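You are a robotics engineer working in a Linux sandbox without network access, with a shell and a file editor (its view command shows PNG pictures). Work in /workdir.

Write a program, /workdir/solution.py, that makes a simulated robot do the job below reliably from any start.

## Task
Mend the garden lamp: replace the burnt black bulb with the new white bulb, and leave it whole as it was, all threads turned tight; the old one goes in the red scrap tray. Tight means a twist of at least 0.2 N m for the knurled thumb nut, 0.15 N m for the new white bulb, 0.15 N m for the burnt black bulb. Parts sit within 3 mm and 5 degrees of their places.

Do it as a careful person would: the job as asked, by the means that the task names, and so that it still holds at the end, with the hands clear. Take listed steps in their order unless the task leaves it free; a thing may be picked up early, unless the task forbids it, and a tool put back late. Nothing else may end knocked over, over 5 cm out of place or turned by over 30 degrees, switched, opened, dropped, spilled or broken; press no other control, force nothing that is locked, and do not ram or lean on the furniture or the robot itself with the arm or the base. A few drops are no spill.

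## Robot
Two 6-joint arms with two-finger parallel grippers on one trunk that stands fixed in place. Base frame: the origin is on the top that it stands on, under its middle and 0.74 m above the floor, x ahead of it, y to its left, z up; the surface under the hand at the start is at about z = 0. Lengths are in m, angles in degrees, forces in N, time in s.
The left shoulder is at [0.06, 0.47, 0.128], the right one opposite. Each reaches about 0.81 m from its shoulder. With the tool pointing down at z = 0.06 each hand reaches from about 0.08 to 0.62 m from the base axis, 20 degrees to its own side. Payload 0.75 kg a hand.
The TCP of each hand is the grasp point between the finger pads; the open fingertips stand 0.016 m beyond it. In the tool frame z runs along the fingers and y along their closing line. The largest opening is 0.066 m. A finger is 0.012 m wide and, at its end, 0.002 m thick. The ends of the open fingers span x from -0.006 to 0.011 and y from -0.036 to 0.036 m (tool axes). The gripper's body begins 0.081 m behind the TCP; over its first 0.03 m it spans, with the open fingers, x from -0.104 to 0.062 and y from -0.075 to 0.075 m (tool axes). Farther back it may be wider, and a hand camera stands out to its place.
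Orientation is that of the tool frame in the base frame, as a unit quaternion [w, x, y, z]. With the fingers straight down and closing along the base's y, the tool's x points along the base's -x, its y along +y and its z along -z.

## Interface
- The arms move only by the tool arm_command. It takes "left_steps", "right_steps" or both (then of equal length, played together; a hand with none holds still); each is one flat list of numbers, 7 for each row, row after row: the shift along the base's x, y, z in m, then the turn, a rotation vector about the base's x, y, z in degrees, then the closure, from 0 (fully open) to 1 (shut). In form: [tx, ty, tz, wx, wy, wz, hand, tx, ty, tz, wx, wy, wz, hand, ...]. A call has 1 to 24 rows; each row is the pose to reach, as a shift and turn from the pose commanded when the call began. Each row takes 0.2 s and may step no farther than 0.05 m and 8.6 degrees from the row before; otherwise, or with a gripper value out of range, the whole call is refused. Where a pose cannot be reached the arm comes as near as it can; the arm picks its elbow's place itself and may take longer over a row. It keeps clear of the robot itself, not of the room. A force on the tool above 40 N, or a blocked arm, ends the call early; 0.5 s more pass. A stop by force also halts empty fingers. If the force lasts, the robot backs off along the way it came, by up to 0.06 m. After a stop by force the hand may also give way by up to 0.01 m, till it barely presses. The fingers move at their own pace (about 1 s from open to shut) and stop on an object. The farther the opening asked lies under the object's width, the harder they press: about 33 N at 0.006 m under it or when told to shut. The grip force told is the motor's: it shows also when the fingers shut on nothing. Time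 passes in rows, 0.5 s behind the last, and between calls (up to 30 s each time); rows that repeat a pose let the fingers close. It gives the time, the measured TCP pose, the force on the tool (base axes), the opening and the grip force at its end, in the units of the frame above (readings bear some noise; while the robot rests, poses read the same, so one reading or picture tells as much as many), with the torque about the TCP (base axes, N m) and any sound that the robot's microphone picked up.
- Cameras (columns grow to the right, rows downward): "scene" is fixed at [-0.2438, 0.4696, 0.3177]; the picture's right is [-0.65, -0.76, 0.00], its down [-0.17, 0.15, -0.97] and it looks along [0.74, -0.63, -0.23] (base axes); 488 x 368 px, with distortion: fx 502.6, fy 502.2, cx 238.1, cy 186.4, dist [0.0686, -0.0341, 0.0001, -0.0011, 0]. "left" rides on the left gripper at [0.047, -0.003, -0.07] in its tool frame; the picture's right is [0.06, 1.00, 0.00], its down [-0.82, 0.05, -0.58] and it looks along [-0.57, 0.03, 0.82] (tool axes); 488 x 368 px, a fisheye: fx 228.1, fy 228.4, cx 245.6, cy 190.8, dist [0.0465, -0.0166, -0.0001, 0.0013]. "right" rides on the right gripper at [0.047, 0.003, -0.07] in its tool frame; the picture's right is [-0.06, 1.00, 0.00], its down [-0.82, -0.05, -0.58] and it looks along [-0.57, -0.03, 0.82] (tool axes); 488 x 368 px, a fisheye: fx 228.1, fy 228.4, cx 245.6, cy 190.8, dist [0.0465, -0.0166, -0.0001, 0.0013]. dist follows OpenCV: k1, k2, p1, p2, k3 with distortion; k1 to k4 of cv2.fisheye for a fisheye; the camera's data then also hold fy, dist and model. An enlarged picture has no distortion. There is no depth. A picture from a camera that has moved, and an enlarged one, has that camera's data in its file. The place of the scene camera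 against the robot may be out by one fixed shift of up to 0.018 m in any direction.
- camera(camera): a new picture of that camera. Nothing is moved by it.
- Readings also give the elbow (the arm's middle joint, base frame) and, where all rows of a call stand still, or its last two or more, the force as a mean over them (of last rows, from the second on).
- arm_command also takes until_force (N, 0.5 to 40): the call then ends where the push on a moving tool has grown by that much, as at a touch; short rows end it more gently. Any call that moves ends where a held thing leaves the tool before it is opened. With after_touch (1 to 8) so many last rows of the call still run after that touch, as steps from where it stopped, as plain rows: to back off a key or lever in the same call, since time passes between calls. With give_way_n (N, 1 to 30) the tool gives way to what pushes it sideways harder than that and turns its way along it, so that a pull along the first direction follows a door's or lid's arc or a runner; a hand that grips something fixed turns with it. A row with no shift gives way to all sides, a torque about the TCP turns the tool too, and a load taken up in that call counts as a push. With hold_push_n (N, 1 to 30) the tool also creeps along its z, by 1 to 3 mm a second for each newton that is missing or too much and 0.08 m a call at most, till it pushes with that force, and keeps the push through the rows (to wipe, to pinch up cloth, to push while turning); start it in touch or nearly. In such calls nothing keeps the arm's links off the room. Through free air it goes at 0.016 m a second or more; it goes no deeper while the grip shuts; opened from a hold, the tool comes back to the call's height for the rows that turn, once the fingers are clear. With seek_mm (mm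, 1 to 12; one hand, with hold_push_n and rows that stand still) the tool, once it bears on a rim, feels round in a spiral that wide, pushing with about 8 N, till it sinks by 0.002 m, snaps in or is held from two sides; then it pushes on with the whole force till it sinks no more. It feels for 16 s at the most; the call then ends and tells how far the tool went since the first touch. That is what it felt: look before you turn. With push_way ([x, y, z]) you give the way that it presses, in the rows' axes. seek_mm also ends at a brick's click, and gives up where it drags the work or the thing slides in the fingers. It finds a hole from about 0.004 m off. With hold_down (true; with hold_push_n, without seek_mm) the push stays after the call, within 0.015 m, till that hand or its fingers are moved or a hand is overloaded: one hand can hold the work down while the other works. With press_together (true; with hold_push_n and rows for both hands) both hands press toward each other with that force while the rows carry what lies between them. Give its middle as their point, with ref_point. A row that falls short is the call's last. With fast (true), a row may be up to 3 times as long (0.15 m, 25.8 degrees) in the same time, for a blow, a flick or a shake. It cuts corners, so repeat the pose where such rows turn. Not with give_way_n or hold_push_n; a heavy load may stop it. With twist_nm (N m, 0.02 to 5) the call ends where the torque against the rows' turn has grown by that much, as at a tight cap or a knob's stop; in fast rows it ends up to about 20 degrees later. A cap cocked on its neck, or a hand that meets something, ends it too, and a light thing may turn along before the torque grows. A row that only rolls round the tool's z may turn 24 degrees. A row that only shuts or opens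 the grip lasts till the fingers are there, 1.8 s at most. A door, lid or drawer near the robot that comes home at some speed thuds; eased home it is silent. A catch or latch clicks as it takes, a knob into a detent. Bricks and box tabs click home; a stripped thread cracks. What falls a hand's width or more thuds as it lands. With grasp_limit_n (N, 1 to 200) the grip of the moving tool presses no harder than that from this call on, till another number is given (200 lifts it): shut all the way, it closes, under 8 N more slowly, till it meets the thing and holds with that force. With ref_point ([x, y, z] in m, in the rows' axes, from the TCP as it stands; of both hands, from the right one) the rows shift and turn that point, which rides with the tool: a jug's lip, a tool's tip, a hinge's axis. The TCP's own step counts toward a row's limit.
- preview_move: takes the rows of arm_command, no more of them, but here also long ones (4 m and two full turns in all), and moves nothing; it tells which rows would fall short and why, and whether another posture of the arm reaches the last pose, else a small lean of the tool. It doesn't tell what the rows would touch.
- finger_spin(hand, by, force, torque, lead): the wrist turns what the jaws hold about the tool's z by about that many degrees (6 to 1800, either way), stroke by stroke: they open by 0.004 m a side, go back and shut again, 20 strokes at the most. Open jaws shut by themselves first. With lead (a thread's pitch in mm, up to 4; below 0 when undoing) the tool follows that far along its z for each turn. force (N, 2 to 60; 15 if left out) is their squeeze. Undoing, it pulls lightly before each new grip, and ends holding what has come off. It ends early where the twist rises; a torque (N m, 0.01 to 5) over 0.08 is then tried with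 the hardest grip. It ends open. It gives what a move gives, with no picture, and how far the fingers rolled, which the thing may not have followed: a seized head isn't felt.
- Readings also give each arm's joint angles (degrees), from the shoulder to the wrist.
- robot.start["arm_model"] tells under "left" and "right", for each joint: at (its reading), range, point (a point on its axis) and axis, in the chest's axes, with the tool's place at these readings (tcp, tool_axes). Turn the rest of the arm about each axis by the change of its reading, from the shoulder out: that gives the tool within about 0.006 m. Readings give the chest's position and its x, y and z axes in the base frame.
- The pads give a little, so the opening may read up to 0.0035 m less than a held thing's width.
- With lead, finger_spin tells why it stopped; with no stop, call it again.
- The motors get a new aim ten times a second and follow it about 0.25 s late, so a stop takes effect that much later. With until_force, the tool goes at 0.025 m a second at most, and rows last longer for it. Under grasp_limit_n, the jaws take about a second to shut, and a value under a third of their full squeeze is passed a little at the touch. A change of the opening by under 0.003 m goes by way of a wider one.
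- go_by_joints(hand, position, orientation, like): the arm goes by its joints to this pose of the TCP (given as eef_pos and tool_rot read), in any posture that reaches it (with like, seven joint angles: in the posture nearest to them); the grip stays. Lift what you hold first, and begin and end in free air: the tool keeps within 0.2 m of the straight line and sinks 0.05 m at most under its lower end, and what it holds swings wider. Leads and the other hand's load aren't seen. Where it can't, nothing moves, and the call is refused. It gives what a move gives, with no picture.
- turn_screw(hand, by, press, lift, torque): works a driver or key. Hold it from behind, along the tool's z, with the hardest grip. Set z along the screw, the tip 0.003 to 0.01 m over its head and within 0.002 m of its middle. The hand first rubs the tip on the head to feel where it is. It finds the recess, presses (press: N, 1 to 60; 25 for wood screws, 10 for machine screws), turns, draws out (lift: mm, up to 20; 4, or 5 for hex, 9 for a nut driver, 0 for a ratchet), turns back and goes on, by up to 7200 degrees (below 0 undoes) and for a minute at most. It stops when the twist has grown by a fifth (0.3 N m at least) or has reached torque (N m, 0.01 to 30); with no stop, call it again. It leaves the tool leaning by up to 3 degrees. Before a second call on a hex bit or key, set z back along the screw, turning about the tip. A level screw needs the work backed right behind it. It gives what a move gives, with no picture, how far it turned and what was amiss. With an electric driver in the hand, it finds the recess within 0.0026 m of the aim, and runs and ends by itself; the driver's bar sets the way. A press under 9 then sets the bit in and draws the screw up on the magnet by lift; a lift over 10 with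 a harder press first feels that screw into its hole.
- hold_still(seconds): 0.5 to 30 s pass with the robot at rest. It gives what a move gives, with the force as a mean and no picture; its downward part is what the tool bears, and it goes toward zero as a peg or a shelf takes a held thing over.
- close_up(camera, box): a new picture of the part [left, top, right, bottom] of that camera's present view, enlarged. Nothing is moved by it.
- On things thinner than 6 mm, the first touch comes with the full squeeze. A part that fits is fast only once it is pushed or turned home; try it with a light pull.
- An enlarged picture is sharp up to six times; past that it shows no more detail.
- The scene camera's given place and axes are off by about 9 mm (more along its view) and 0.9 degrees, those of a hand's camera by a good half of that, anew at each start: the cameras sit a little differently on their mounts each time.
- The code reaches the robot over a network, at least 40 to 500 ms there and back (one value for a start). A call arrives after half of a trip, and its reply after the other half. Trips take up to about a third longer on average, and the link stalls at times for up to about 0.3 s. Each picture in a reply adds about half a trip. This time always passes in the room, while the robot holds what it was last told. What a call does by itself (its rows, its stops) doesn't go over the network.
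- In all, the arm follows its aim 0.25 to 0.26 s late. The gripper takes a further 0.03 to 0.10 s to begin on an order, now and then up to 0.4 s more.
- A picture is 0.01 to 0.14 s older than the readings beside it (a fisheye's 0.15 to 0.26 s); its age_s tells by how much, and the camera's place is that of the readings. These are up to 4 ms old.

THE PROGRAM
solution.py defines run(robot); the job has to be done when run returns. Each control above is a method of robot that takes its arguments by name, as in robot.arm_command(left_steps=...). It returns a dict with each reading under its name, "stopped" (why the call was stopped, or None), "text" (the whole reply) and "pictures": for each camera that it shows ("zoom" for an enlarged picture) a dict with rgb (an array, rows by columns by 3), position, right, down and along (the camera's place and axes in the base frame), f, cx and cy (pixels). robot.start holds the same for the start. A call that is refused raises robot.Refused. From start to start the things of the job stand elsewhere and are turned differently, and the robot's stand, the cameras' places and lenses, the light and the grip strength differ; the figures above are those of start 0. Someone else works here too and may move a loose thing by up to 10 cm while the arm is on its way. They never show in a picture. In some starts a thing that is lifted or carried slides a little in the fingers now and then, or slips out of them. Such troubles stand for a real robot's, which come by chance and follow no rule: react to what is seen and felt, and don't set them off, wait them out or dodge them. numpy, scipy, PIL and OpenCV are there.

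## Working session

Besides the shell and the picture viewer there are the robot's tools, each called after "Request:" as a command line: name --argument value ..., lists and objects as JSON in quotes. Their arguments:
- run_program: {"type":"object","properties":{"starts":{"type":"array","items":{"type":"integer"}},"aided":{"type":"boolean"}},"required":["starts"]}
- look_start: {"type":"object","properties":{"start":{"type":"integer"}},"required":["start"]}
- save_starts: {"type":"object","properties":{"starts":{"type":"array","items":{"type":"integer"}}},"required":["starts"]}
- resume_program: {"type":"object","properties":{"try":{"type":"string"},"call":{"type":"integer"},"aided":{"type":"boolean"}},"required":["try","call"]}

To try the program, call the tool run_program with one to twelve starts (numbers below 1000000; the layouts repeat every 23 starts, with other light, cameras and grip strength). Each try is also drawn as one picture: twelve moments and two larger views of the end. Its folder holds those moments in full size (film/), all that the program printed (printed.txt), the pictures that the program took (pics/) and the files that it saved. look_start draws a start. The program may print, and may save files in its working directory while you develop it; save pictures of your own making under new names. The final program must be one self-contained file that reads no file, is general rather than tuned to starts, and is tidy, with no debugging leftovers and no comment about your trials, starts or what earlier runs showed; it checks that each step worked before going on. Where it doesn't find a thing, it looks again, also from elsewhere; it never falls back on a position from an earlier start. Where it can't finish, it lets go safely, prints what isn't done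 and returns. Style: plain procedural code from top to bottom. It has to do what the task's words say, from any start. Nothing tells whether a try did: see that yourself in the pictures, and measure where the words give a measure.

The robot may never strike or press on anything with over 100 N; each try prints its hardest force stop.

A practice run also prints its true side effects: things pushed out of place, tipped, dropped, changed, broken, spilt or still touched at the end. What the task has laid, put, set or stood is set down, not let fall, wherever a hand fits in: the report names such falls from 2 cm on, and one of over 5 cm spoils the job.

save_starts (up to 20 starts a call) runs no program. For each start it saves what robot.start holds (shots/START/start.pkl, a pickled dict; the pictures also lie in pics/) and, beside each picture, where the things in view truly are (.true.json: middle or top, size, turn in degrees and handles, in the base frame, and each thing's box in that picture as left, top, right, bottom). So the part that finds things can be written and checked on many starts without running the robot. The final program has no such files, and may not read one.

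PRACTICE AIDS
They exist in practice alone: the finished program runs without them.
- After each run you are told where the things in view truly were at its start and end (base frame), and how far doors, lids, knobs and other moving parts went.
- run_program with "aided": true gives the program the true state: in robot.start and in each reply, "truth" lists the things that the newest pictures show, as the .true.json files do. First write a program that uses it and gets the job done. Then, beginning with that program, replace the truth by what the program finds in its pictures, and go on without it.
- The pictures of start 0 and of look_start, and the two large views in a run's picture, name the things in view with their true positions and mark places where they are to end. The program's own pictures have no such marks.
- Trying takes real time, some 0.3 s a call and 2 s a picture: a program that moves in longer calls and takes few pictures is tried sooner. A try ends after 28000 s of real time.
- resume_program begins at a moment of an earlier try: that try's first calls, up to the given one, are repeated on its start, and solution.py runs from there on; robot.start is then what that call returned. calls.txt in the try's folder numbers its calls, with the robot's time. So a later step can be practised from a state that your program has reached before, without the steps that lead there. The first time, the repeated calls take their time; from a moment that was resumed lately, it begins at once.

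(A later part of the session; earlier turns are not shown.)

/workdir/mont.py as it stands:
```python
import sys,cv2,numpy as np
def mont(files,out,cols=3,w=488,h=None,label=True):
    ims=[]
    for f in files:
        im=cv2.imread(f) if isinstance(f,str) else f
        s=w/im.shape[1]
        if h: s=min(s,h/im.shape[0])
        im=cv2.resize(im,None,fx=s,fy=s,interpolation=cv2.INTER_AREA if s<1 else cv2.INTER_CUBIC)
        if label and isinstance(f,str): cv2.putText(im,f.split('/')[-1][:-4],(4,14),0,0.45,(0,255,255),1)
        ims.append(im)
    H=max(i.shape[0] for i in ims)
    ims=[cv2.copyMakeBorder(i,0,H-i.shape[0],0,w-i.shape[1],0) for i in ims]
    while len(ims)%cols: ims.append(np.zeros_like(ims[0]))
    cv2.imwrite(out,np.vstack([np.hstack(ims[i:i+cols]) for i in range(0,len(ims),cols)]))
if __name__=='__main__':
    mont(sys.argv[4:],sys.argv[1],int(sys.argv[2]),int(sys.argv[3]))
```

View /workdir/runs/040_start301/film.png

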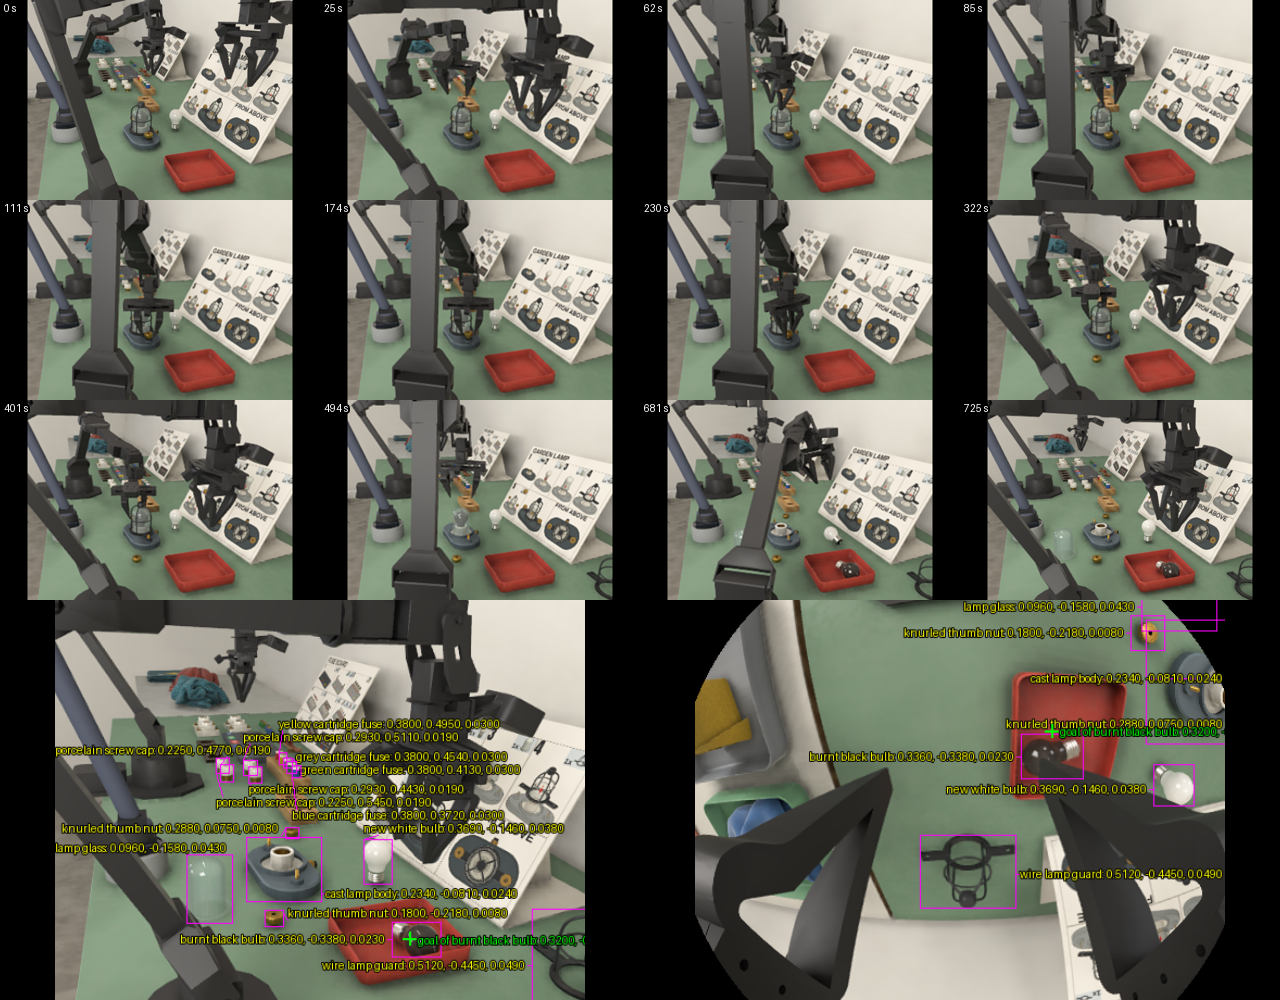

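```bash
cd /workdir && cp -r src src_040 && cp solution.py solution_040.py && cat src/k_job.py
```

```text
# ---------------------------------------------------------------- the job

def new_job(robot):
    start, seated = robot.start, ['body', 'guard', 'glass', 'nut a', 'nut b']
    job = {'robot': robot, 'arms': {hand: make_arm(start, hand) for hand in SLOT}, 'x': np.zeros(len(SPREAD)),
           'P': np.diag(SPREAD**2), 'lamp': pose((0.3, 0, -1)), 'seated': seated,
           'parts': {name: ('lamp', pose() if name == 'body' else on_lamp(name, 'seat')) for name in seated + ['old bulb']},
           'hill': np.zeros(CELLS.shape[:2]), **{key: np.zeros(CELLS.shape[:2], bool) for key in ('free', 'mat', 'paper')}}
    job['note'] = job['log'] = job['trace'] = job['say'] = job['done'] = lambda *a: None
    take_readings(job, start)
    for hand, arm in job['arms'].items():
        nominal = inv(read_pose(start, hand)) @ camera_pose(start['pictures'][hand])
        arm.update(nominal=nominal, mount=nominal, offset=np.zeros(6), sag=np.zeros(6), closure=0.0, knocked=False)
        set_aim(arm, chain(arm, arm['q'])[0])
    return job


def seen_height(job, arm, name):
    """Looks at a part on the lamp and tells how high its foot is."""
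    locate(job, arm, name)
    return job['parts'][name][1][2, 3]


def take_hold(job, name):
    return reach_for(job, name, lambda: turning_grip(job, name))


def unscrew(job, name):
    """Turns a part until it lies loose at the start of its thread, where it may catch: the last of it is done by feel."""
    part, arm, turn = PARTS[name], take_hold(job, name), 360 / PARTS[name]['pitch']
    job['seated'] = [n for n in job['seated'] if n != name]
    for attempt in range(8):
        if job['parts'][name][1][2, 3] < part['seat'] + 0.002:
            strokes(job, arm, name, -90, part['force'])
        left = max(0, part['rest'] - seen_height(job, arm, name))
        job['say']('unscrew', name, left, off_centre(job, arm, name) * 1000, arm['gap'])
        if not centred(job, arm, name, 1.6):
            arm = take_hold(job, name)
        if left > 0.0023:
            strokes(job, arm, name, -min(left - 0.001, 0.0048) * turn, part['spin'])
        elif wring(job, arm, name, -(left + 0.0013) * turn - 80, part['spin'], part['tight']) != 'strayed':
            return
    raise Trouble('the %s does not come undone' % name)


def put_on(job, arm, name):
    """Carries a held part to the lamp, lowers it on to its seat, looking before each narrow passage, and lets go."""
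    part, misses = PARTS[name], 0
    gates = [level for level in ('clear', 'entry') if level in part]
    for attempt in range(6):
        first = cheapest(seat_poses(job, arm, name, job['parts'][name][1]), 'the %s cannot be brought to the lamp' % name)[1]
        facing, planned = standing(inv(job['lamp']) @ first @ job['parts'][name][1])[:3, :3], job['lamp']

        def aim(level, height):
            return raised(job['lamp'] @ on_lamp(name, level) @ pose(R=facing), height) @ inv(job['parts'][name][1])

        def look():
            pic = snap(job, arm)
            there = see_lamp(job, arm, pic)
            holding(job, arm, name, pic)
            miss = inv(on_lamp(name, 'rest') @ pose(R=facing)) @ inv(job['lamp']) @ place_of(job, name)
            job['say']('put_on', name, there, np.round(miss[:3, 3] * 1000, 1), np.degrees(rotvec(miss)).round(1))
            beside = norm(miss[:2, 3]) + 0.066 * abs(rotvec(miss)[2]) * bool(part['period'])
            return there, beside, miss[2, 3], norm(miss[:2, 2])

        travel(job, arm, leaned(arm, aim(gates[0], 0.022)))
        there = look()[0]
        if not there:
            find(job, 'body')
        if norm(twist(planned, job['lamp'])[:3]) > 0.012 or norm(twist(planned, job['lamp'])[3:]) > 0.1:
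            continue
        if not there:
            travel(job, arm, leaned(arm, aim(gates[0], 0.022)))
        for level in gates:
            for trial in range(4):
                lower(job, arm, aim(level, 0.0035), job['parts'][name][1][:3, 3], 0.004, 0.0007)
                if look()[1] < (0.0022 if level == 'clear' else 0.0011) + 0.0002 * trial:
                    break
                move(job, arm, leaned(arm, aim(level, 0.015)), 0.006)
        arm['knocked'] = True
        for push in range(3):
            lower(job, arm, aim('rest', -0.002), job['parts'][name][1][:3, 3], 0.003, steer=False)
            _, beside, above, tilt = look()
            if above < 0.0022 + 0.0006 * push and beside < 0.004 and tilt < 0.1:
                return let_go(job, arm, name, 'lamp')
            if tilt > 0.06 or beside > 0.0016 and above > part['entry'] - part['rest'] - 0.0015:
                break
        move(job, arm, leaned(arm, aim(gates[0], 0.01)), 0.006)
        misses += 1
        if 'bulb' not in name and (misses > 1 or tilt > 0.12):
            set_down(job, arm, name, table_poses)
            break
    raise Trouble('the %s does not go on to its seat' % name)


def run_down(job, name):
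    """Spins a part down its thread until it is nearly home."""
    part, arm = PARTS[name], take_hold(job, name)
    for attempt in range(6):
        left = seen_height(job, arm, name) - part['seat']
        job['say']('screw', name, left, off_centre(job, arm, name) * 1000)
        if left < max(part['spare'] + 0.0013, 0.003):
            return
        if not centred(job, arm, name, 1.6):
            arm = take_hold(job, name)
        strokes(job, arm, name, min(left - part['spare'], 0.0048) / part['pitch'] * 360, part['spin'])
    raise Trouble('the %s does not run down its thread' % name)


def tighten(job, name):
    """Makes a part tight, and checks that it has gone all the way home."""
    part = PARTS[name]
    if holder_of(job, name) != 'lamp':
        put_back(job, name)
    for attempt in range(5):
        arm = take_hold(job, name)
        end = wring(job, arm, name, 1800, part['wring'], part['tight'] * (1 - 0.03 * attempt), part['extra'])
        if end == 'stopped' and seen_height(job, arm, name) < part['seat'] + 0.0025:
            return note_seated(job, name)
    raise Trouble('the %s does not get tight' % name)


def note_seated(job, name):
    job['parts'][name] = 'lamp', on_lamp(name, 'seat')
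    job['seated'].append(name)


def take_off(job, name, goals):
    """Takes a part off the lamp and sets it down at one of the goals."""
    for attempt in range(3):
        if holder_of(job, name) == 'lamp' and 'pitch' in PARTS[name]:
            unscrew(job, name)
        arm = pick(job, name, goals)
        if arm is not None:
            set_down(job, arm, name, goals)
            return arm
    raise Trouble('the %s does not come off' % name)


def set_aside(job, name):
    """Takes a part off the lamp and stands it on the table."""
    if holder_of(job, name) == 'table':
        find(job, name)
    if holder_of(job, name) != 'table':
        locate(job, take_off(job, name, table_poses), name)


def bulb_in_tray(job):
    """Looks into the tray from several sides and tells whether something as big and black as the old bulb lies there."""
    inside = np.stack(np.meshgrid(np.arange(-0.055, 0.056, 0.005), np.arange(-0.065, 0.066, 0.005), [0.022]), -1)[:, :, 0]
    spot = place_of(job, 'tray')[:3, 3]
    arm = min(job['arms'].values(), key=lambda arm: norm(tool(arm)[:3, 3] - spot))
    for turn in (0, 70, -70):
        pic = view_from(job, arm, spot, 0.18, turn, 0.02)
        if pic is not None and see_part(job, arm, pic, 'tray'):
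            P, masks = apply(inv(eye(arm)) @ place_of(job, 'tray'), inside), colours(pic)
            black = sample((masks[BLACK] & ~masks[RED]).astype(np.float32), project(pic, P)) > 0.5
            bare = first_hit(moved(inv(arm['mount']), finger_shape(arm['gap'])), unit(P[black]))[0] > 1
            job['say']('black', bare.sum() * 0.005**2 * 1e4)
            if bare.sum() * 0.005**2 > 0.0007:
                return True
    return False


def scrap(job, name):
    """Takes a bulb out of the lamp and lays it in the tray."""
    if name not in job['parts']:
        name = 'fallen ' + name
    if holder_of(job, name) != 'table' or not bulb_in_tray(job):
        take_off(job, name, tray_poses)
        if not bulb_in_tray(job):
            raise Trouble('the %s is not in the tray' % name)
    del job['parts'][name]


def put_back(job, name):
    """Puts a part in its place on the lamp, and runs it down if it has a thread."""
    if name not in job['parts']:
        take_up(job, name)
    if 'pitch' in PARTS[name]:
        if holder_of(job, name) != 'lamp':
            put_on(job, pick(job, name, seat_poses), name)
        return run_down(job, name)
    arm = pick(job, name, seat_poses)
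    put_on(job, arm, name)
    locate(job, arm, name)
    job['say']('sits', name, (job['parts'][name][1][:3, 3] - on_lamp(name, 'seat')[:3, 3]) * 1000)
    if norm(job['parts'][name][1][:3, 3] - on_lamp(name, 'seat')[:3, 3]) > 0.004:
        raise Trouble('the %s does not sit in its place' % name)
    note_seated(job, name)


def back_off(job):
    """Lifts any hand that is down among the parts, and brings an arm with a twisted wrist back to its usual posture."""
    for arm in job['arms'].values():
        if held_by(job, arm):
            has_dropped(job, arm, held_by(job, arm))
        if not held_by(job, arm) and arm['squeeze'] > 2:
            set_gap(job, arm, arm['gap'] + 0.01)
        if tool(arm)[2, 3] < HIGH - 0.01:
            rise(job, arm, 0.03 if held_by(job, arm) else HIGH - tool(arm)[2, 3])
        if abs(arm['q'][3]) > 100 or arm['q'][4] < 5:
            rise(job, arm, 0.08)
            jump(job, arm, joints_for(arm, raised(standby(arm), 0.04)))


def retire(job):
    """Sets down whatever is still held and takes the hands away."""
    for arm in job['arms'].values():
        if held_by(job, arm):
            set_down(job, arm, held_by(job, arm), table_poses)
        park(job, arm)


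STEPS = [('find the lamp, the new bulb and the tray', survey),
         *[('take the %s off' % name, set_aside, name) for name in ('nut a', 'nut b', 'guard', 'glass')],
         ('put the old bulb in the tray', scrap, 'old bulb'),
         ('put the new bulb in', put_back, 'new bulb'), ('tighten the new bulb', tighten, 'new bulb'),
         *[('put the %s on' % name, put_back, name) for name in ('glass', 'guard', 'nut a', 'nut b')],
         *[('tighten the %s' % name, tighten, name) for name in ('nut b', 'nut a')],
         ('take the hands away', retire)]


def succeeds(job, what, step, *arguments):
    """Tries a step up to six times."""
    for attempt in range(6):
        try:
            if attempt:
                back_off(job)
            step(job, *arguments)
            job['done'](what)
            return True
        except (Trouble, job['robot'].Refused) as trouble:
            print('Trouble while trying to %s: %s' % (what, trouble))
    return False


def run(robot):
    job = new_job(robot)
    for index, step in enumerate(STEPS):
        if not succeeds(job, *step):
            succeeds(job, *STEPS[-1])
            print('Not done:', '; '.join(step[0] for step in STEPS[index:]))
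            return
    print('The lamp is mended.')
```

```bash
cd /workdir && ls runs/040_start301/ runs/040_start301/film; ls runs/040_start301/pics | grep png | tail -50 | tr '\n' ' '; tail -60 runs/040_start301/calls.txt | cut -c1-170
```

```text
runs/040_start301/:
calls.txt
film
film.png
pics
printed.txt
solution.py

runs/040_start301/film:
00_0s.png
01_25s.png
02_62s.png
03_85s.png
04_111s.png
05_174s.png
06_230s.png
07_322s.png
08_401s.png
09_494s.png
10_681s.png
11_725s.png
083_right.png 091_right.png 111_right.png 144_right.png 147_right.png 148_right.png 153_right.png 163_right.png 171_left.png 176_left.png 182_left.png 190_left.png 208_left.png 237_left.png 240_left.png 242_left.png 247_left.png 257_left.png 263_right.png 268_right.png 273_right.png 276_right.png 281_right.png 291_right.png 296_right.png 301_right.png 308_right.png 311_right.png 314_right.png 325_right.png 329_right.png 334_right.png 340_right.png 349_right.png 359_right.png 367_right.png 384_right.png 388_right.png 390_right.png 393_right.png 396_right.png 412_right.png 415_right.png 420_right.png 423_right.png 428_right.png 432_right.png 438_right.png 441_right.png 448_right.png 353 647.5 s arm_command
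354 648.6 s arm_command
355 649.6 s arm_command
356 650.7 s arm_command
357 651.7 s arm_command
358 652.9 s arm_command
359 653.9 s arm_command
360 655.0 s arm_command
361 656.0 s arm_command
362 657.1 s arm_command
363 659.0 s arm_command
364 663.1 s arm_command
365 663.2 s camera
366 666.2 s arm_command
367 667.2 s arm_command
368 667.3 s camera
369 668.7 s arm_command
370 669.9 s arm_command
371 671.2 s arm_command
372 672.2 s arm_command
373 672.4 s camera
374 674.0 s arm_command
375 674.8 s arm_command
376 674.9 s camera
377 680.7 s arm_command
378 681.8 s arm_command
379 682.8 s arm_command
380 683.0 s camera
381 684.9 s arm_command
382 686.2 s arm_command
383 687.2 s arm_command
384 687.4 s camera
385 689.3 s arm_command
386 690.8 s arm_command
387 692.0 s arm_command
388 693.3 s arm_command
389 694.3 s arm_command
390 694.5 s camera
391 696.3 s arm_command
392 697.6 s arm_command
393 697.7 s camera
394 699.3 s arm_command
395 700.8 s arm_command
396 702.2 s arm_command
397 703.5 s arm_command
398 707.2 s arm_command
399 708.7 s arm_command
400 708.9 s camera
401 710.3 s arm_command
402 711.3 s arm_command
403 712.4 s arm_command
404 713.5 s arm_command
405 714.5 s arm_command
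406 715.6 s arm_command
407 716.6 s arm_command
408 717.7 s arm_command
409 718.7 s arm_command
410 720.6 s arm_command
411 724.2 s arm_command
412 725.1 s arm_command
```

```bash
cd /workdir && cat src/h_way.py src/i_find.py
```

```text
# ---------------------------------------------------------------- free room and ways through it

CELL = 0.01
CELLS = np.stack(np.meshgrid(np.arange(0, 0.7, CELL), np.arange(-0.6, 0.6, CELL), [0.0], indexing='ij'), -1)[:, :, 0]
HIGH = 0.16     # a height of the TCP at which the fingers pass over every part


def cell_of(points):
    index = np.round((np.asarray(points)[..., :2] - CELLS[0, 0, :2]) / CELL).astype(int)
    return tuple(np.moveaxis(np.clip(index, 0, np.array(CELLS.shape[:2]) - 1), -1, 0))


def chart(job, arm, pic):
    """Notes where the picture shows bare mat, and where paper: a leaflet that leans back and, unlike glare, hides the mat behind it."""
    masks, P = colours(pic), apply(inv(eye(arm)), CELLS)
    uv, far = project(pic, P), np.linalg.norm(P, axis=-1)
    h, w = pic['rgb'].shape[:2]
    seen = (uv[..., 0] > 3) & (uv[..., 0] < w - 4) & (uv[..., 1] > 3) & (uv[..., 1] < h - 4) & (P[..., 2] > 0.5 * far) & (far < 0.5)
    mat, white = (sample(masks[m].astype(np.float32), uv) > 0.9 for m in (MAT, WHITE))
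    dark = sample(ndimage.maximum_filter(masks[BLACK], 5).astype(np.float32), uv) > 0
    doubt = seen & ~mat & ~dark
    known = joined(*[recoloured(mesh, BLACK) for mesh in around(job, arm, [])])
    doubt[doubt] = first_hit(known, unit(P[doubt]))[0] > 1
    job['free'] = job['free'] & ~doubt | seen & mat
    job['mat'] |= seen & mat
    job['paper'] |= doubt & white
    labels, count = ndimage.label(job['paper'] & ~job['mat'], np.ones((3, 3)))
    mat_behind = np.cumsum(job['mat'][::-1], axis=0)[::-1]
    sheets = np.isin(labels, [k for k in range(1, count + 1) if (labels == k).sum() > 45 and np.median(mat_behind[labels == k]) < 8])
    behind = np.cumsum(np.cumsum(sheets, axis=0) > 0, axis=0) * CELL
    job['hill'] = ndimage.maximum_filter(np.minimum(1.55 * behind, 0.27), 3)


def hand_points(gap):
    """Points on the outside of the hand, in the tool's frame."""
    g = 500 * gap
    fingers = [(x, side * (g + y), z) for side in (-1, 1) for x, y, z in
               [(3, 2, 16), (-11, 13, -10), (13, 13, -10), (-21, 23, -34), (18, 23, -34), (-22, 32, -58), (22, 32, -58)]]
    body = [(x, y, z) for x in (-104, -63, -21, 21, 62) for y in (-75, -37, 0, 37, 75) for z in (-81, -111) if x > -100 or abs(y) < 40]
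    camera = [(x, y, -62) for x in (32, 62) for y in (-15, 15)]
    back = [(-125, -25, -120), (-125, 25, -120)] + [(x, y, -200) for x in (-45, 45) for y in (-45, 45)]
    return np.array(fingers + body + camera + back) / 1000


def discs_of(job, leave_out):
    """Upright cylinders (x, y, radius, top) round the camera pole and the parts that stand on the table or the lamp."""
    discs = [(0.0, 0.0, 0.03, 2.0), (0.0, 0.0, 0.055, 0.12)]
    for name, (holder, _) in job['parts'].items():
        if holder in ('table', 'lamp') and name not in leave_out:
            T = place_of(job, name)
            discs += [(*apply(T, (x, 0, 0))[:2], radius, T[2, 3] + top) for x, radius, top in PARTS[name]['discs']]
    return np.array(discs)


def clearance(job, points, discs):
    """The least distance of these points from the cylinders and from the leaflet."""
    beside = np.linalg.norm(points[:, None, :2] - discs[:, :2], axis=-1) - discs[:, 2]
    hill = job['hill'][cell_of(points)]
    return min(np.maximum(beside, points[:, None, 2] - discs[:, 3]).min(), np.where(hill > 0, 0.6 * (points[:, 2] - hill), 1).min())


def at_height(T, z):
    return raised(T, z - T[2, 3])


def travel(job, arm, T):
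    """Goes up, across and down to the pose T: an empty hand over everything, a loaded one no higher than it has to."""
    here, name, points, discs = tool(arm), held_by(job, arm), hand_points(arm['gap']), discs_of(job, [])
    if name:
        points = np.vstack([points, apply(job['parts'][name][1], PARTS[name]['shape']['points'][::5])])
    near = norm(T[:2, 3] - here[:2, 3]) < 0.012 and norm(twist(here, T)[3:]) < 0.2
    lowest = max(here[2, 3], T[2, 3], 0 if name or near else HIGH)
    middle = pose((0.27, (here[1, 3] + T[1, 3]) / 2, 0))
    for height in np.arange(lowest, lowest + 0.16, 0.012):
        for turns in ([], [middle @ pose(R=here[:3, :3]), middle @ pose(R=T[:3, :3])]):
            way = [reachable(arm, at_height(P, height)) for P in [here, *turns, T]]
            if any(P is None for P in way):
                continue
            swept = np.vstack([apply(P, points) for A, B in zip(way, way[1:]) for P, _ in straight_way(arm, A, B, 0.025)])
            if near or swept[:, 2].min() > 0.038 and clearance(job, swept, discs) > (0.01 if height < HIGH else 0.004):
                for P in way + [T]:
                    if P is T and norm(twist(way[-1], T)) > 1e-4 or P is way[-1] or norm(twist(tool(arm), P)[:3]) > 0.006:
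                        move(job, arm, P, 0.022 if name else 0.035)
                return
    raise Trouble('the %s arm finds no clear way' % arm['hand'])


def standby(arm):
    return pose((0.27, 0.44 if arm['hand'] == 'left' else -0.44, 0.22), upright(0))


def park(job, arm):
    if norm(twist(tool(arm), standby(arm))[:3]) > 0.04:
        travel(job, arm, standby(arm))


def use(job, arm):
    """Makes room for this arm."""
    for other in job['arms'].values():
        if other is not arm:
            park(job, other)


# ---------------------------------------------------------------- finding things

TOUR = [('right', 0.22, -0.30), ('right', 0.36, -0.22), ('right', 0.20, -0.08), ('right', 0.38, -0.05),
        ('left', 0.20, 0.05), ('left', 0.38, 0.03), ('left', 0.42, 0.18), ('left', 0.22, 0.22)]


def likely_spots(arm, pic, name, others):
    """Places on the table where the picture shows the part's colour with mat round it, the likeliest first."""
    part, masks, camera = PARTS[name], colours(pic), eye(arm)
    blur = 0.3 * part['size'] * pic['f'] / (camera[2, 3] - part['middle'])
    score = (cv2.GaussianBlur(masks[part['colour']].astype(np.float32), (0, 0), blur)
             * cv2.GaussianBlur(masks[MAT].astype(np.float32), (0, 0), 2.2 * blur))
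    v, u = np.nonzero((score == ndimage.maximum_filter(score, int(2 * blur) + 1)) & (score > 0.06))
    rays = sight(pic, np.column_stack([u, v])[np.argsort(-score[v, u])]).reshape(-1, 3)
    rays = rays[first_hit(joined(*others), rays)[0] > 1] @ camera[:3, :3].T
    spots = [camera[:3, 3] + ray * (part['middle'] - camera[2, 3]) / ray[2] for ray in rays if ray[2] < -0.45]
    return [(x, y, 0) for x, y, _ in spots if 0.03 < x < 0.63 and abs(y) < 0.58][:4]


def search(job, arm, pic, name):
    """Looks for a thing anywhere on the table in this picture and notes its place. Tells whether it is there."""
    part, lamp = PARTS[name], name == 'body'
    shape = lamp_shape(job) if lamp else part['shape']
    others = around(job, arm, lamp_parts(job) if lamp else [name, name.replace('fallen ', '')])
    yaw = heading(place_of(job, name)[:3, 0]) if name in job['parts'] else 0.0
    yaws = yaw - part['period'] / 2 + np.arange(0, part['period'] or 1, 15)
    sigma = [5, 5, 10, 25, 25, 20] if lamp else [1, 1, 10 if part['period'] else 0.01, 10, 10, 8]
    for spot in likely_spots(arm, pic, name, others):
        reach = 6 + 0.3 * part['size'] * pic['f'] / eye(arm)[2, 3]
        tries = sorted((slide(pic, shape, inv(eye(arm)) @ pose(spot, rot_z(a)), others, reach) for a in yaws), key=lambda t: -t[0])
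        found = best_fit(fit(pic, shape, T, others, sigma, (6, 4, 3, 1.5, 0.8, 0.8)) for _, T in tries[:2])
        T = eye(arm) @ found['T']
        job['note']('search ' + name, arm, pic, shape, found, others)
        whole = len(outline(pic, shape, found['T'], [])['P'])
        if found['share'] > 0.68 and found['count'] > max(25, 0.6 * whole) and abs(T[2, 3]) < (0.04 if lamp else 0.015):
            if lamp:
                job['lamp'] = pose((*T[:2, 3], 0), standing(T)[:3, :3])
                loosen_lamp(job, T, 25, 8)
            else:
                job['parts'][name] = 'table', standing(T)
            return True
    return False


def view_from(job, arm, spot, height, turn=0.0, back=0.0):
    """A picture from over this spot, or from as near to it as the arm gets; None if it gets nowhere near."""
    azimuth, discs = bearing(arm, spot), discs_of(job, [])
    for short in np.arange(back, back + 0.2, 0.03):
        T = reachable(arm, pose(np.r_[spot[:2], height] - short * rot_z(azimuth)[:, 0], upright(azimuth + turn)), 25)
        if T is not None and clearance(job, apply(T, hand_points(arm['gap'])), discs) > 0.02:
            use(job, arm)
            travel(job, arm, T)
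            return snap(job, arm)
    return None


def on_seat(job, arm, pic, name):
    """Looks whether a loose part lies in its place on the lamp, and notes it if so."""
    if 'rest' not in PARTS[name] or not see_lamp(job, arm, pic):
        return False
    before, job['parts'][name] = job['parts'][name], ('lamp', on_lamp(name, 'rest'))
    if see_part(job, arm, pic, name, 0.7) and norm(job['parts'][name][1][:2, 3] - on_lamp(name, 'rest')[:2, 3]) < 0.005:
        return True
    job['parts'][name] = before
    return False


def find(job, name):
    """Searches for a thing, first round its last known place: standing on the table, on its seat, or fallen over."""
    busy = [arm for arm in job['arms'].values() if held_by(job, arm)]
    views = [(job['arms'][hand], np.array([x, y, 0]), 0.24, turn) for turn in (0, 50) for hand, x, y in TOUR]
    near_lamp = name in job['parts'] and norm(place_of(job, name)[:2, 3] - job['lamp'][:2, 3]) < 0.1
    if name in job['parts']:
        last = place_of(job, name)[:3, 3]
        arm = min(busy or job['arms'].values(), key=lambda a: norm(tool(a)[:3, 3] - last))
        views.sort(key=lambda v: norm(v[1] - last) + 0.1 * (v[0] is not arm) + 0.3 * bool(v[3]))
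        views = [(arm, last, 0.2, turn) for turn in (0, 80, -80)] + views
    for arm, spot, height, turn in views:
        pic = view_from(job, arm, spot, height, turn) if not busy or arm is busy[0] else None
        if pic is None:
            continue
        if near_lamp and on_seat(job, arm, pic, name):
            return
        if search(job, arm, pic, name) and (name != 'body' or see_lamp(job, arm, pic, 10)):
            return
        if 'fallen ' + name in PARTS and search(job, arm, pic, 'fallen ' + name):
            job['parts'].pop(name, None)
            return
    raise Trouble('the %s is not to be found' % name)


def locate(job, arm, name):
    """Looks at a part and searches for it if it is not there. It is a trouble if it has fallen over, or off the lamp."""
    holder, pic = holder_of(job, name), snap(job, arm)
    if holder == 'lamp' and not see_lamp(job, arm, pic):
        find(job, 'body')
    elif name not in job['seated'] and not see_part(job, arm, pic, name):
        find(job, name)
    if holder_of(job, name) != holder:
        raise Trouble('the %s has fallen' % name)


def calibrate(job, arm):
    """Looks at the lamp from several sides, which tells how far the arm's joints are off their readings."""
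    good = 0
    for turn, back, height in [(0, 0.05, 0.21), (70, 0.02, HIGH), (-70, 0.02, HIGH), (0, 0.13, HIGH), (35, 0, 0.2), (-35, 0.08, 0.2)]:
        pic = view_from(job, arm, job['lamp'][:3, 3], height, turn, back)
        if pic is not None and (see_lamp(job, arm, pic, 10 if good else 44) or search(job, arm, pic, 'body') and see_lamp(job, arm, pic, 10)):
            good += 1
            if good > 2:
                chart(job, arm, pic)
            if good == 4:
                return
    if good < 2:
        raise Trouble('the %s hand gets no good view of the lamp' % arm['hand'])


def survey(job):
    """Finds the lamp, the tray and the new bulb, calibrates both arms and charts the table."""
    arms = job['arms']
    pictures = {hand: snap(job, arm) for hand, arm in arms.items()}
    sure = {hand: see_fingers(job, arm, pictures[hand]) for hand, arm in arms.items()}
    seen = any(search(job, arm, pictures[hand], 'body') for hand, arm in arms.items())
    for hand, arm in arms.items():
        jump(job, arm, joints_for(arm, raised(standby(arm), 0.02)))
        if not sure[hand]:
            see_fingers(job, arm, snap(job, arm))
    if not seen:
        find(job, 'body')
    for hand in ('left', 'right'):
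        calibrate(job, arms[hand])
        for spot in [np.array([x, y, 0]) for side, x, y in TOUR if side == hand]:
            pic = view_from(job, arms[hand], spot, 0.24)
            if pic is not None:
                for name in ('tray', 'new bulb'):
                    if name not in job['parts']:
                        search(job, arms[hand], pic, name)
                chart(job, arms[hand], pic)
    for name in ('tray', 'new bulb'):
        if name not in job['parts']:
            find(job, name)
```

```bash
cd /workdir && cat src/j_hand.py
```

```text
# ---------------------------------------------------------------- choosing grips

LEANS = (0, 9, 18, 27, 36, 45)
STIFFNESS = 5200     # newtons of squeeze for each metre that the fingers are asked to be narrower than they can


def yaw_of(T):
    return heading(T[:3, 1]) - 90


def lean_of(T):
    return np.degrees(np.arccos(min(1, -T[2, 2])))


def grip_pose(name, T, yaw, lean):
    """The tool's pose that grips a part whose pose is T."""
    R = upright(yaw, lean)
    return pose(apply(T, (0, 0, PARTS[name]['grip'])) - R @ PARTS[name]['pad'], R)


def placing(held, foot, yaw):
    """The tool's pose, at this yaw, that stands a held part upright with its foot at this point."""
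    return pose(foot, rot_z(yaw - yaw_of(inv(held)))) @ inv(held)


def lift_of(name):
    """How far a part has to rise from its seat to be clear of the lamp."""
    return PARTS[name].get('clear', PARTS[name]['entry'] + 0.002) + 0.006 - PARTS[name]['rest']


def pose_cost(job, arm, T, name, lift, at_lamp):
    """How awkward it is to work on a part with the tool at T and to rise from there; inf if it cannot be done."""
    spare = stretch(arm, raised(T, lift))
    q = joints_for(arm, T) if spare > -0.003 and stretch(arm, T) > 0.005 else None
    if q is None:
        return np.inf
    discs = discs_of(job, [name, 'tray'] + (lamp_parts(job) if at_lamp else []))
    points = apply(T, hand_points(PARTS[name]['opening']))
    room = clearance(job, points, discs)
    floor = min(0, place_of(job, name)[2, 3]) if holder_of(job, name) == 'table' else 0
    if room < 0.002 or points[:, 2].min() < floor:
        return np.inf
    blind = 'fallen' in name and not job['mat'][cell_of(points[points[:, 2] < 0.035])].all()
    return ((abs(q[5]) / 170)**2 + 3 * max(0, 1 - room / 0.025) + 5 * max(0, 1 - spare / 0.035) + 2 * max(0, 1 - q[4] / 40)
            + 8 * (spare < 0.005) + 8 * blind + max(0, lean_of(T) - 40) / 2)


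def facing_lamp(job, name):
    """Yaws at which the fingers fit beside the guard at a nut, each with its departure from the best."""
    yaw = heading(-PARTS[name]['x'] * job['lamp'][:3, 0])
    return [(yaw + off, off) for off in (0, -8, 8, -16, 16)]


def all_round(arm, p):
    return [(bearing(arm, p) + off, 0) for off in range(-150, 151, 30)]


def seat_poses(job, arm, name, held):
    """Tool poses that would put a held part loose on its seat, each with a cost."""
    seat = job['lamp'] @ on_lamp(name, 'rest')
    if 'pitch' not in PARTS[name]:
        poses = [(seat @ pose(R=rot_z(a)) @ inv(held), 30 * bool(a)) for a in (0, 180)]
    else:
        yaws = facing_lamp(job, name) if 'x' in PARTS[name] else all_round(arm, seat[:3, 3])
        poses = [(placing(held, seat[:3, 3], yaw), abs(off) / 10) for yaw, off in yaws]
    return [(cost + pose_cost(job, arm, T, name, lift_of(name), True), T) for T, cost in poses]


def tray_poses(job, arm, name, held):
    """Tool poses that would lay a held bulb in the tray, with its tip on the floor unless it is held lying; each with a cost."""
    centre, upright_bulb, poses = place_of(job, 'tray')[:3, 3], 'pitch' in PARTS[name], []
    for yaw, _ in all_round(arm, centre):
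        out = rot_z(yaw)
        T = placing(held, centre + 0.02 * upright_bulb * out[:, 0] + (0, 0, 0.004), yaw)
        foot = apply(T, held[:3, 3])
        T = pose(foot, spin(out[:, 1], -upright_bulb * max(0, 40 - lean_of(T)))) @ pose(-foot) @ T
        poses.append((pose_cost(job, arm, T, name, 0.04, False), T))
    return poses


def table_poses(job, arm, name, held):
    """Tool poses that would stand a held part on bare mat, clear of all else and near the lamp; each with a cost."""
    part, discs = PARTS[name], discs_of(job, [])
    radius, top = max(abs(x) + r for x, r, _ in part['discs']), max(top for _, _, top in part['discs'])
    bare = ndimage.distance_transform_edt(np.pad(job['free'], 1))[1:-1, 1:-1] * CELL - radius
    apart = (np.linalg.norm(CELLS[:, :, None, :2] - discs[:, :2], axis=-1) - discs[:, 2]).min(-1) - radius
    reach = np.linalg.norm(CELLS - arm['point'][1] * (1, 1, 0), axis=-1)
    cost = (np.linalg.norm(CELLS[..., :2] - place_of(job, name)[:2, 3], axis=-1) / 0.1 + 3 * np.maximum(0, 1 - bare / 0.03)
            + 5 * np.maximum(0, 1 - apart / (0.06 if top > 0.05 else 0.045)) + np.maximum(0, abs(reach - 0.37) - 0.1) / 0.03)
    cost[(bare < 0.005) | (apart < 0.012) | (CELLS[..., 0] < 0.1)] = np.inf
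    poses = []
    for _ in range(6):
        best = np.unravel_index(np.argmin(cost), cost.shape)
        for yaw, _ in all_round(arm, CELLS[best]):
            T = placing(held, CELLS[best], yaw)
            turn = abs(wrap(yaw - yaw_of(tool(arm)))) / 360
            poses.append((cost[best] + turn + pose_cost(job, arm, T, name, 0.05, False), T))
        cost[np.linalg.norm(CELLS - CELLS[best], axis=-1) < 0.04] = np.inf
    return poses


def handy_poses(job, arm, name, held):
    """Tool poses that would lay a fallen bulb where it can be gripped aslant from the globe's end; each with a cost."""
    return [(cost + pose_cost(job, arm, grip_pose(name, T @ held, heading((T @ held)[:3, 0]), 45), name, 0.05, False), T)
            for cost, T in table_poses(job, arm, name, held)]


def cheapest(options, failure):
    best = min(options, key=lambda option: option[0], default=[np.inf])
    if best[0] == np.inf:
        raise Trouble(failure)
    return best


def carrying_grips(job, name, goals):
    """Costs, arms, yaws and leans with which to pick a part up so that it can be put down at one of the goals."""
    T, at_lamp, options = standing(place_of(job, name)), holder_of(job, name) == 'lamp', []
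    for lean in LEANS:
        for arm in job['arms'].values():
            if name == 'guard':
                yaws = [(heading(T[:3, 0]) + a, 15 * (a % 180 == 0)) for a in (0, 90, 180, 270)]
            elif PARTS[name]['period']:
                askew = (0, -20, 20, -40, 40) if goals is handy_poses else [0]
                yaws = [(heading(T[:3, 0]) + a + off, off) for a in (0, 180) for off in askew]
            else:
                yaws = facing_lamp(job, name) if at_lamp and 'x' in PARTS[name] else all_round(arm, T[:3, 3])
            onward = None
            for yaw, off in yaws:
                G = grip_pose(name, T, yaw, lean)
                cost = pose_cost(job, arm, G, name, lift_of(name) if at_lamp else 0.01, at_lamp)
                if cost < np.inf and (onward is None or 'pitch' not in PARTS[name]):
                    onward = min(c for c, _ in goals(job, arm, name, inv(G) @ T))
                away = min(1, norm(tool(arm)[:3, 3] - G[:3, 3]) / 0.3)
                options.append((cost + (onward or 0) + abs(off) / 10 + lean / 6 + away, arm, yaw, lean))
        if min(option[0] for option in options) < (lean + 9) / 6:
            break
    return options


def turning_grip(job, name):
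    """The arm and yaw with which to turn a threaded part; notes between which angles its wrist may roll."""
    T, options = standing(place_of(job, name)), []
    nut, gap = 'x' in PARTS[name], PARTS[name]['opening']
    for arm in job['arms'].values():
        for yaw, off in facing_lamp(job, name) if nut else all_round(arm, T[:3, 3]):
            G = grip_pose(name, job['lamp'] @ on_lamp(name, 'rest'), yaw, 0)
            cost = pose_cost(job, arm, G, name, 0.004, True)
            if cost < np.inf:
                middle, (least, most) = joints_for(arm, G)[5] + off, arm['range'][5] + (3, -3)
                half = 23.5 if nut else 47
                low = max(least, middle - half - 6, min(middle - half, most - 2 * half))
                high = min(most, middle + half + 6, low + 2 * half)
                discs = discs_of(job, lamp_parts(job))
                room = min(clearance(job, apply(G @ pose(R=rot_z(a)), hand_points(gap)), discs) for a in np.linspace(-half, half, 5))
                away = min(1, norm(tool(arm)[:3, 3] - G[:3, 3]) / 0.3)
                cost += 3 * (2 * half / (high - low) - 1) + abs(off) / 10 + away + 9 * max(0, 1 - room / 0.015)
                options.append((cost, arm, yaw, (low, high)))
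    _, arm, yaw, arm['window'] = cheapest(options, 'no arm can turn the %s' % name)
    return arm, yaw, 0


# ---------------------------------------------------------------- handling parts

def grip(job, arm, name, force):
    """Shuts the fingers on a part with about this force. Gives the closure."""
    gap = PARTS[name]['width'] - force / STIFFNESS
    for _ in range(3):
        set_gap(job, arm, gap)
        if force > 25 or abs(arm['squeeze'] - force) < 0.25 * force:
            break
        gap += (arm['squeeze'] - force) / STIFFNESS
    return arm['closure']


def off_centre(job, arm, name):
    """Where the part's gripping point lies from its place between the pads, in the tool's frame."""
    return apply(inv(tool(arm)) @ place_of(job, name), (0, 0, PARTS[name]['grip'])) - PARTS[name]['pad']


def centred(job, arm, name, slack=1.0):
    return (np.abs(off_centre(job, arm, name)) < np.multiply(slack, PARTS[name]['slack'])).all()


def rise(job, arm, height, pace=0.012):
    """Goes straight up from whatever posture the arm is in, leaning the tool where the reach ends."""
    here, path = tool(arm), [arm['q'] + arm['offset']]
    for h in np.linspace(0, height, int(height / pace) + 2)[1:]:
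        with suppress(Trouble):
            q = solve(arm, leaned(arm, raised(here, h)), path[-1])
            path.append(path[-1] if q is None else q)
    follow(job, arm, [q - arm['offset'] for q in path[1:]])


def reach_for(job, name, choose):
    """Brings an open hand round a part, looking on the way and starting anew if it has moved. Gives the arm."""
    part = PARTS[name]
    over = max(top for _, _, top in part['discs']) - part['grip'] + 0.016 - part['pad'][2] + 0.008
    for attempt in range(6):
        arm, yaw, lean = choose()
        planned = place_of(job, name)

        def aim(height=0.0):
            return raised(grip_pose(name, standing(place_of(job, name)), yaw, lean), height)

        def still_there():
            before = tool(arm)
            locate(job, arm, name)
            shift = twist(planned, place_of(job, name))
            return norm(shift[:3]) < 0.015 and abs(shift[5]) < 0.1 and norm(twist(before, tool(arm))[:3]) < 0.005

        use(job, arm)
        away = twist(tool(arm), aim())
        if norm(away[:2]) > 0.006 or abs(away[2]) > over + 0.02 or norm(away[3:5]) > 0.1:
            back = max(0, HIGH - aim(over + 0.015)[2, 3]) / np.cos(np.radians(lean))
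            travel(job, arm, leaned(arm, aim(over + 0.015) @ pose((0, 0, -back))))
            set_gap(job, arm, part['opening'])
            if not still_there():
                continue
            move(job, arm, leaned(arm, aim(over + 0.012)), 0.022)
            lower(job, arm, leaned(arm, aim(over)), part['pad'], 0.006, 0.0015)
        else:
            set_gap(job, arm, part['opening'])
            play_rows(job, arm, roll_rows(arm, [(joints_for(arm, aim())[5], arm['closure'])]))
        for trial in range(3):
            if not still_there():
                break
            tilt = norm(twist(tool(arm), aim())[3:5])
            if centred(job, arm, name, 1 + 0.3 * trial) and tilt < 0.03 + 0.01 * trial:
                return arm
            if tool(arm)[2, 3] < aim(0.005)[2, 3] or tilt > 0.03:
                move(job, arm, leaned(arm, aim(0.015)), 0.006)
            lower(job, arm, aim(), part['pad'], 0.005, 0.0012)
    raise Trouble('the hand could not be brought round the %s' % name)


def has_dropped(job, arm, name):
    """Whether squeeze and gap show that a part has left the hand; if so, it is searched for."""
    if arm['squeeze'] > 2 and arm['gap'] > PARTS[name]['width'] - 0.012:
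        return False
    T = place_of(job, name)
    job['parts'][name] = 'table', pose((*T[:2, 3], 0), standing(T)[:3, :3])
    set_gap(job, arm, PARTS[name]['opening'])
    rise(job, arm, max(0.01, HIGH - tool(arm)[2, 3]))
    find(job, name)
    return True


def holding(job, arm, name, pic):
    """Checks that a part is still in the hand, and sees how it lies there."""
    if has_dropped(job, arm, name):
        raise Trouble('the %s has left the hand' % name)
    see_part(job, arm, pic, name)


def held_fast(job, arm, pic, before, height):
    """Whether the lamp has held the hand back, or come along with it, on a lift by this height from the pose before."""
    shape, others = lamp_shape(job), around(job, arm, job['seated'])
    stayed, followed = inv(eye(arm)) @ job['lamp'], inv(before @ arm['mount']) @ job['lamp']
    found = best_fit(fit(pic, shape, T, others, [3, 3, 3, 4, 4, 4], (3, 1.5, 0.8)) for T in (stayed, followed))
    job['note']('follows', arm, pic, shape, found, others)
    near = apply(inv(job['lamp']), before[:3, 3]) * (1, 1, 0) + (0, 0, 0.03)
    risen, lifted = apply(eye(arm) @ found['T'], near)[2] - apply(job['lamp'], near)[2], tool(arm)[2, 3] - before[2, 3]
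    job['say']('risen', risen, lifted)
    return lifted < 0.4 * height or risen > max(0.0025, 0.4 * lifted)


def pick(job, name, goals):
    """Grips a loose part and lifts it clear. Gives the arm, or None if a light pull shows that it is still fast."""
    if holder_of(job, name) in job['arms']:
        return job['arms'][holder_of(job, name)]
    arm = reach_for(job, name, lambda: cheapest(carrying_grips(job, name, goals), 'no arm can carry the %s' % name)[1:])
    part, at_lamp, arm['knocked'] = PARTS[name], holder_of(job, name) == 'lamp', False
    threaded = at_lamp and 'pitch' in part
    grip(job, arm, name, part['force'])
    before = tool(arm)
    job['parts'][name] = arm['hand'], inv(before) @ place_of(job, name)
    job['seated'] = [n for n in job['seated'] if n != name]
    for height in [0.007] * threaded + [lift_of(name) if at_lamp else 0.012]:
        for _ in range(2):
            if tool(arm)[2, 3] < before[2, 3] + 0.5 * height:
                move(job, arm, leaned(arm, raised(before, height)), 0.003 if threaded else 0.006)
        pic = snap(job, arm)
        if threaded and held_fast(job, arm, pic, before, height):
            lower(job, arm, before, part['pad'], steer=False)
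            let_go(job, arm, name, 'lamp')
            return None
    holding(job, arm, name, pic)
    chart(job, arm, pic)
    return arm


def let_go(job, arm, name, holder):
    T = place_of(job, name)
    job['parts'][name] = holder, inv(job['lamp']) @ T if holder == 'lamp' else standing(T)
    set_gap(job, arm, PARTS[name]['opening'])


def set_down(job, arm, name, goals):
    """Carries a held part to the best of the goals, lowers it till it bears and lets go."""
    if goals is tray_poses:
        pic = view_from(job, arm, place_of(job, 'tray')[:3, 3], 0.18)
        if pic is None or not see_part(job, arm, pic, 'tray'):
            find(job, 'tray')
    _, T = cheapest(goals(job, arm, name, job['parts'][name][1]), 'there is no room for the %s' % name)
    foot = apply(T, job['parts'][name][1][:3, 3])
    travel(job, arm, leaned(arm, raised(T, 0.04)))
    holding(job, arm, name, snap(job, arm))
    point = job['parts'][name][1][:3, 3]
    T = pose(foot - apply(T, point)) @ T
    move(job, arm, raised(T, 0.018), 0.012)
    for _ in range(2):
        if lower(job, arm, raised(T, -0.006), point, 0.003, steer=False) or apply(tool(arm), point)[2] < foot[2] + 0.005:
            break
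    job['say']('set_down', name, apply(tool(arm), point)[2] - foot[2])
    let_go(job, arm, name, 'table')


def take_up(job, name):
    """Picks a fallen bulb up so that it can be turned upright, laying it handier first if the hand cannot get at it."""
    fallen = 'fallen ' + name

    def seats(job, arm, _, held):
        return seat_poses(job, arm, name, held @ LYING)

    if holder_of(job, fallen) != 'table' or min(option[0] for option in carrying_grips(job, fallen, seats)) > 13:
        set_down(job, pick(job, fallen, handy_poses), fallen, handy_poses)
    hand = pick(job, fallen, seats)['hand']
    job['parts'][name] = hand, job['parts'].pop(fallen)[1] @ LYING


def roll(job, arm, plan, **options):
    return play_rows(job, arm, roll_rows(arm, plan), **options)


def keep_on(job, arm, name):
    steady(job, arm, grip_pose(name, standing(place_of(job, name)), yaw_of(tool(arm)), 0))
    job['say']('keep', name, off_centre(job, arm, name) * 1000, np.degrees(tool(arm)[:2, 2]), arm['sag'][[1, 2, 4]], arm['gap'])


def turned(job, name, degrees):
    """Notes how far a part has gone along its thread with this turn of the fingers."""
    part, T = PARTS[name], job['parts'][name][1]
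    job['parts'][name] = 'lamp', at_height(T, np.clip(T[2, 3] - degrees / 360 * part['pitch'], part['seat'], part['rest']))


def loose_on(name):
    """The closure at which the fingers just turn freely round a part."""
    return closure_for(PARTS[name]['width'] + 0.007)


def strokes(job, arm, name, degrees, force):
    """Turns a part by about so many degrees, clockwise if positive, in quick strokes."""
    (start, end), loose = arm['window'] if degrees > 0 else arm['window'][::-1], loose_on(name)
    keep_on(job, arm, name)
    roll(job, arm, [(start, arm['closure'])])
    shut = grip(job, arm, name, force)
    count, most = int(abs(degrees / (end - start))) + 1, 24 // (2 * int(abs(end - start) / 23.8) + 4)
    stroke = [(start + degrees / count, shut)] * 2 + [(start, loose)] * 2
    for first in range(0, count, most):
        if not roll(job, arm, stroke * min(most, count - first)):
            break
        turned(job, name, 0.9 * degrees / count * min(most, count - first))
        keep_on(job, arm, name)
    roll(job, arm, [(arm['command'][5], loose), ((start + end) / 2, loose)])


def wring(job, arm, name, degrees, force, limit, extra=0):
    """Turns a part by feel, by so many degrees or until a twist of limit has stopped the wrist twice running.

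    After such stops come the extra strokes, on which the fingers slip. Gives 'done', 'stopped' or 'strayed'."""
    part, (start, end), loose = PARTS[name], arm['window'] if degrees > 0 else arm['window'][::-1], loose_on(name)
    sweep = np.clip(end - start, -part['sweep'], part['sweep'])
    keep_on(job, arm, name)
    roll(job, arm, [(start, loose)])
    shut, left, stops = grip(job, arm, name, force), np.ceil(degrees / sweep), 0

    def stroke(most, **options):
        here = arm['command'][5]
        on = [(here + a, shut) for a in np.r_[np.linspace(0, sweep, int(abs(sweep) / part['pace']) + 2), sweep]]
        count = int(min(most, 1 + (24 - len(on)) // (len(on) + 2 + abs(sweep) // 23.8)))
        if roll(job, arm, on + ([(here + sweep, loose), (here, loose)] + on) * (count - 1), **options):
            turned(job, name, 0.75 * count * sweep)
        stopped = 'torque' in arm['stop']
        roll(job, arm, [(arm['command'][5], loose), (start, loose)])
        keep_on(job, arm, name)
        return count, stopped

    def on_part():
        return (np.abs(off_centre(job, arm, name) - (0, 0, 0.001)) < np.multiply((2.2, 2.2, 1.8), part['slack'])).all()

    while left > 0 and stops < 2 and on_part():
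        count, stopped = stroke(1 if stops else left, twist_nm=limit)
        left, stops = left - (0.5 if stopped else count), stops + 1 if stopped else 0
        job['say']('tighten' if degrees > 0 else 'undo', name, stops)
    for _ in range(extra * (stops == 2)):
        stroke(1)
    roll(job, arm, [(arm['command'][5], loose), ((start + end) / 2, loose)])
    return 'strayed' if not on_part() else 'stopped' if stops == 2 else 'done'
```

```bash
cd /workdir && P=runs/040_start301; python3 mont.py /tmp/m301.png 4 400 $P/film/10_681s.png $P/film/11_725s.png $P/pics/412_right.png $P/pics/415_right.png $P/pics/420_right.png $P/pics/423_right.png $P/pics/428_right.png $P/pics/432_right.png $P/pics/438_right.png $P/pics/441_right.png $P/pics/448_right.png $P/pics/396_right.png
```

```text
(no output)
```

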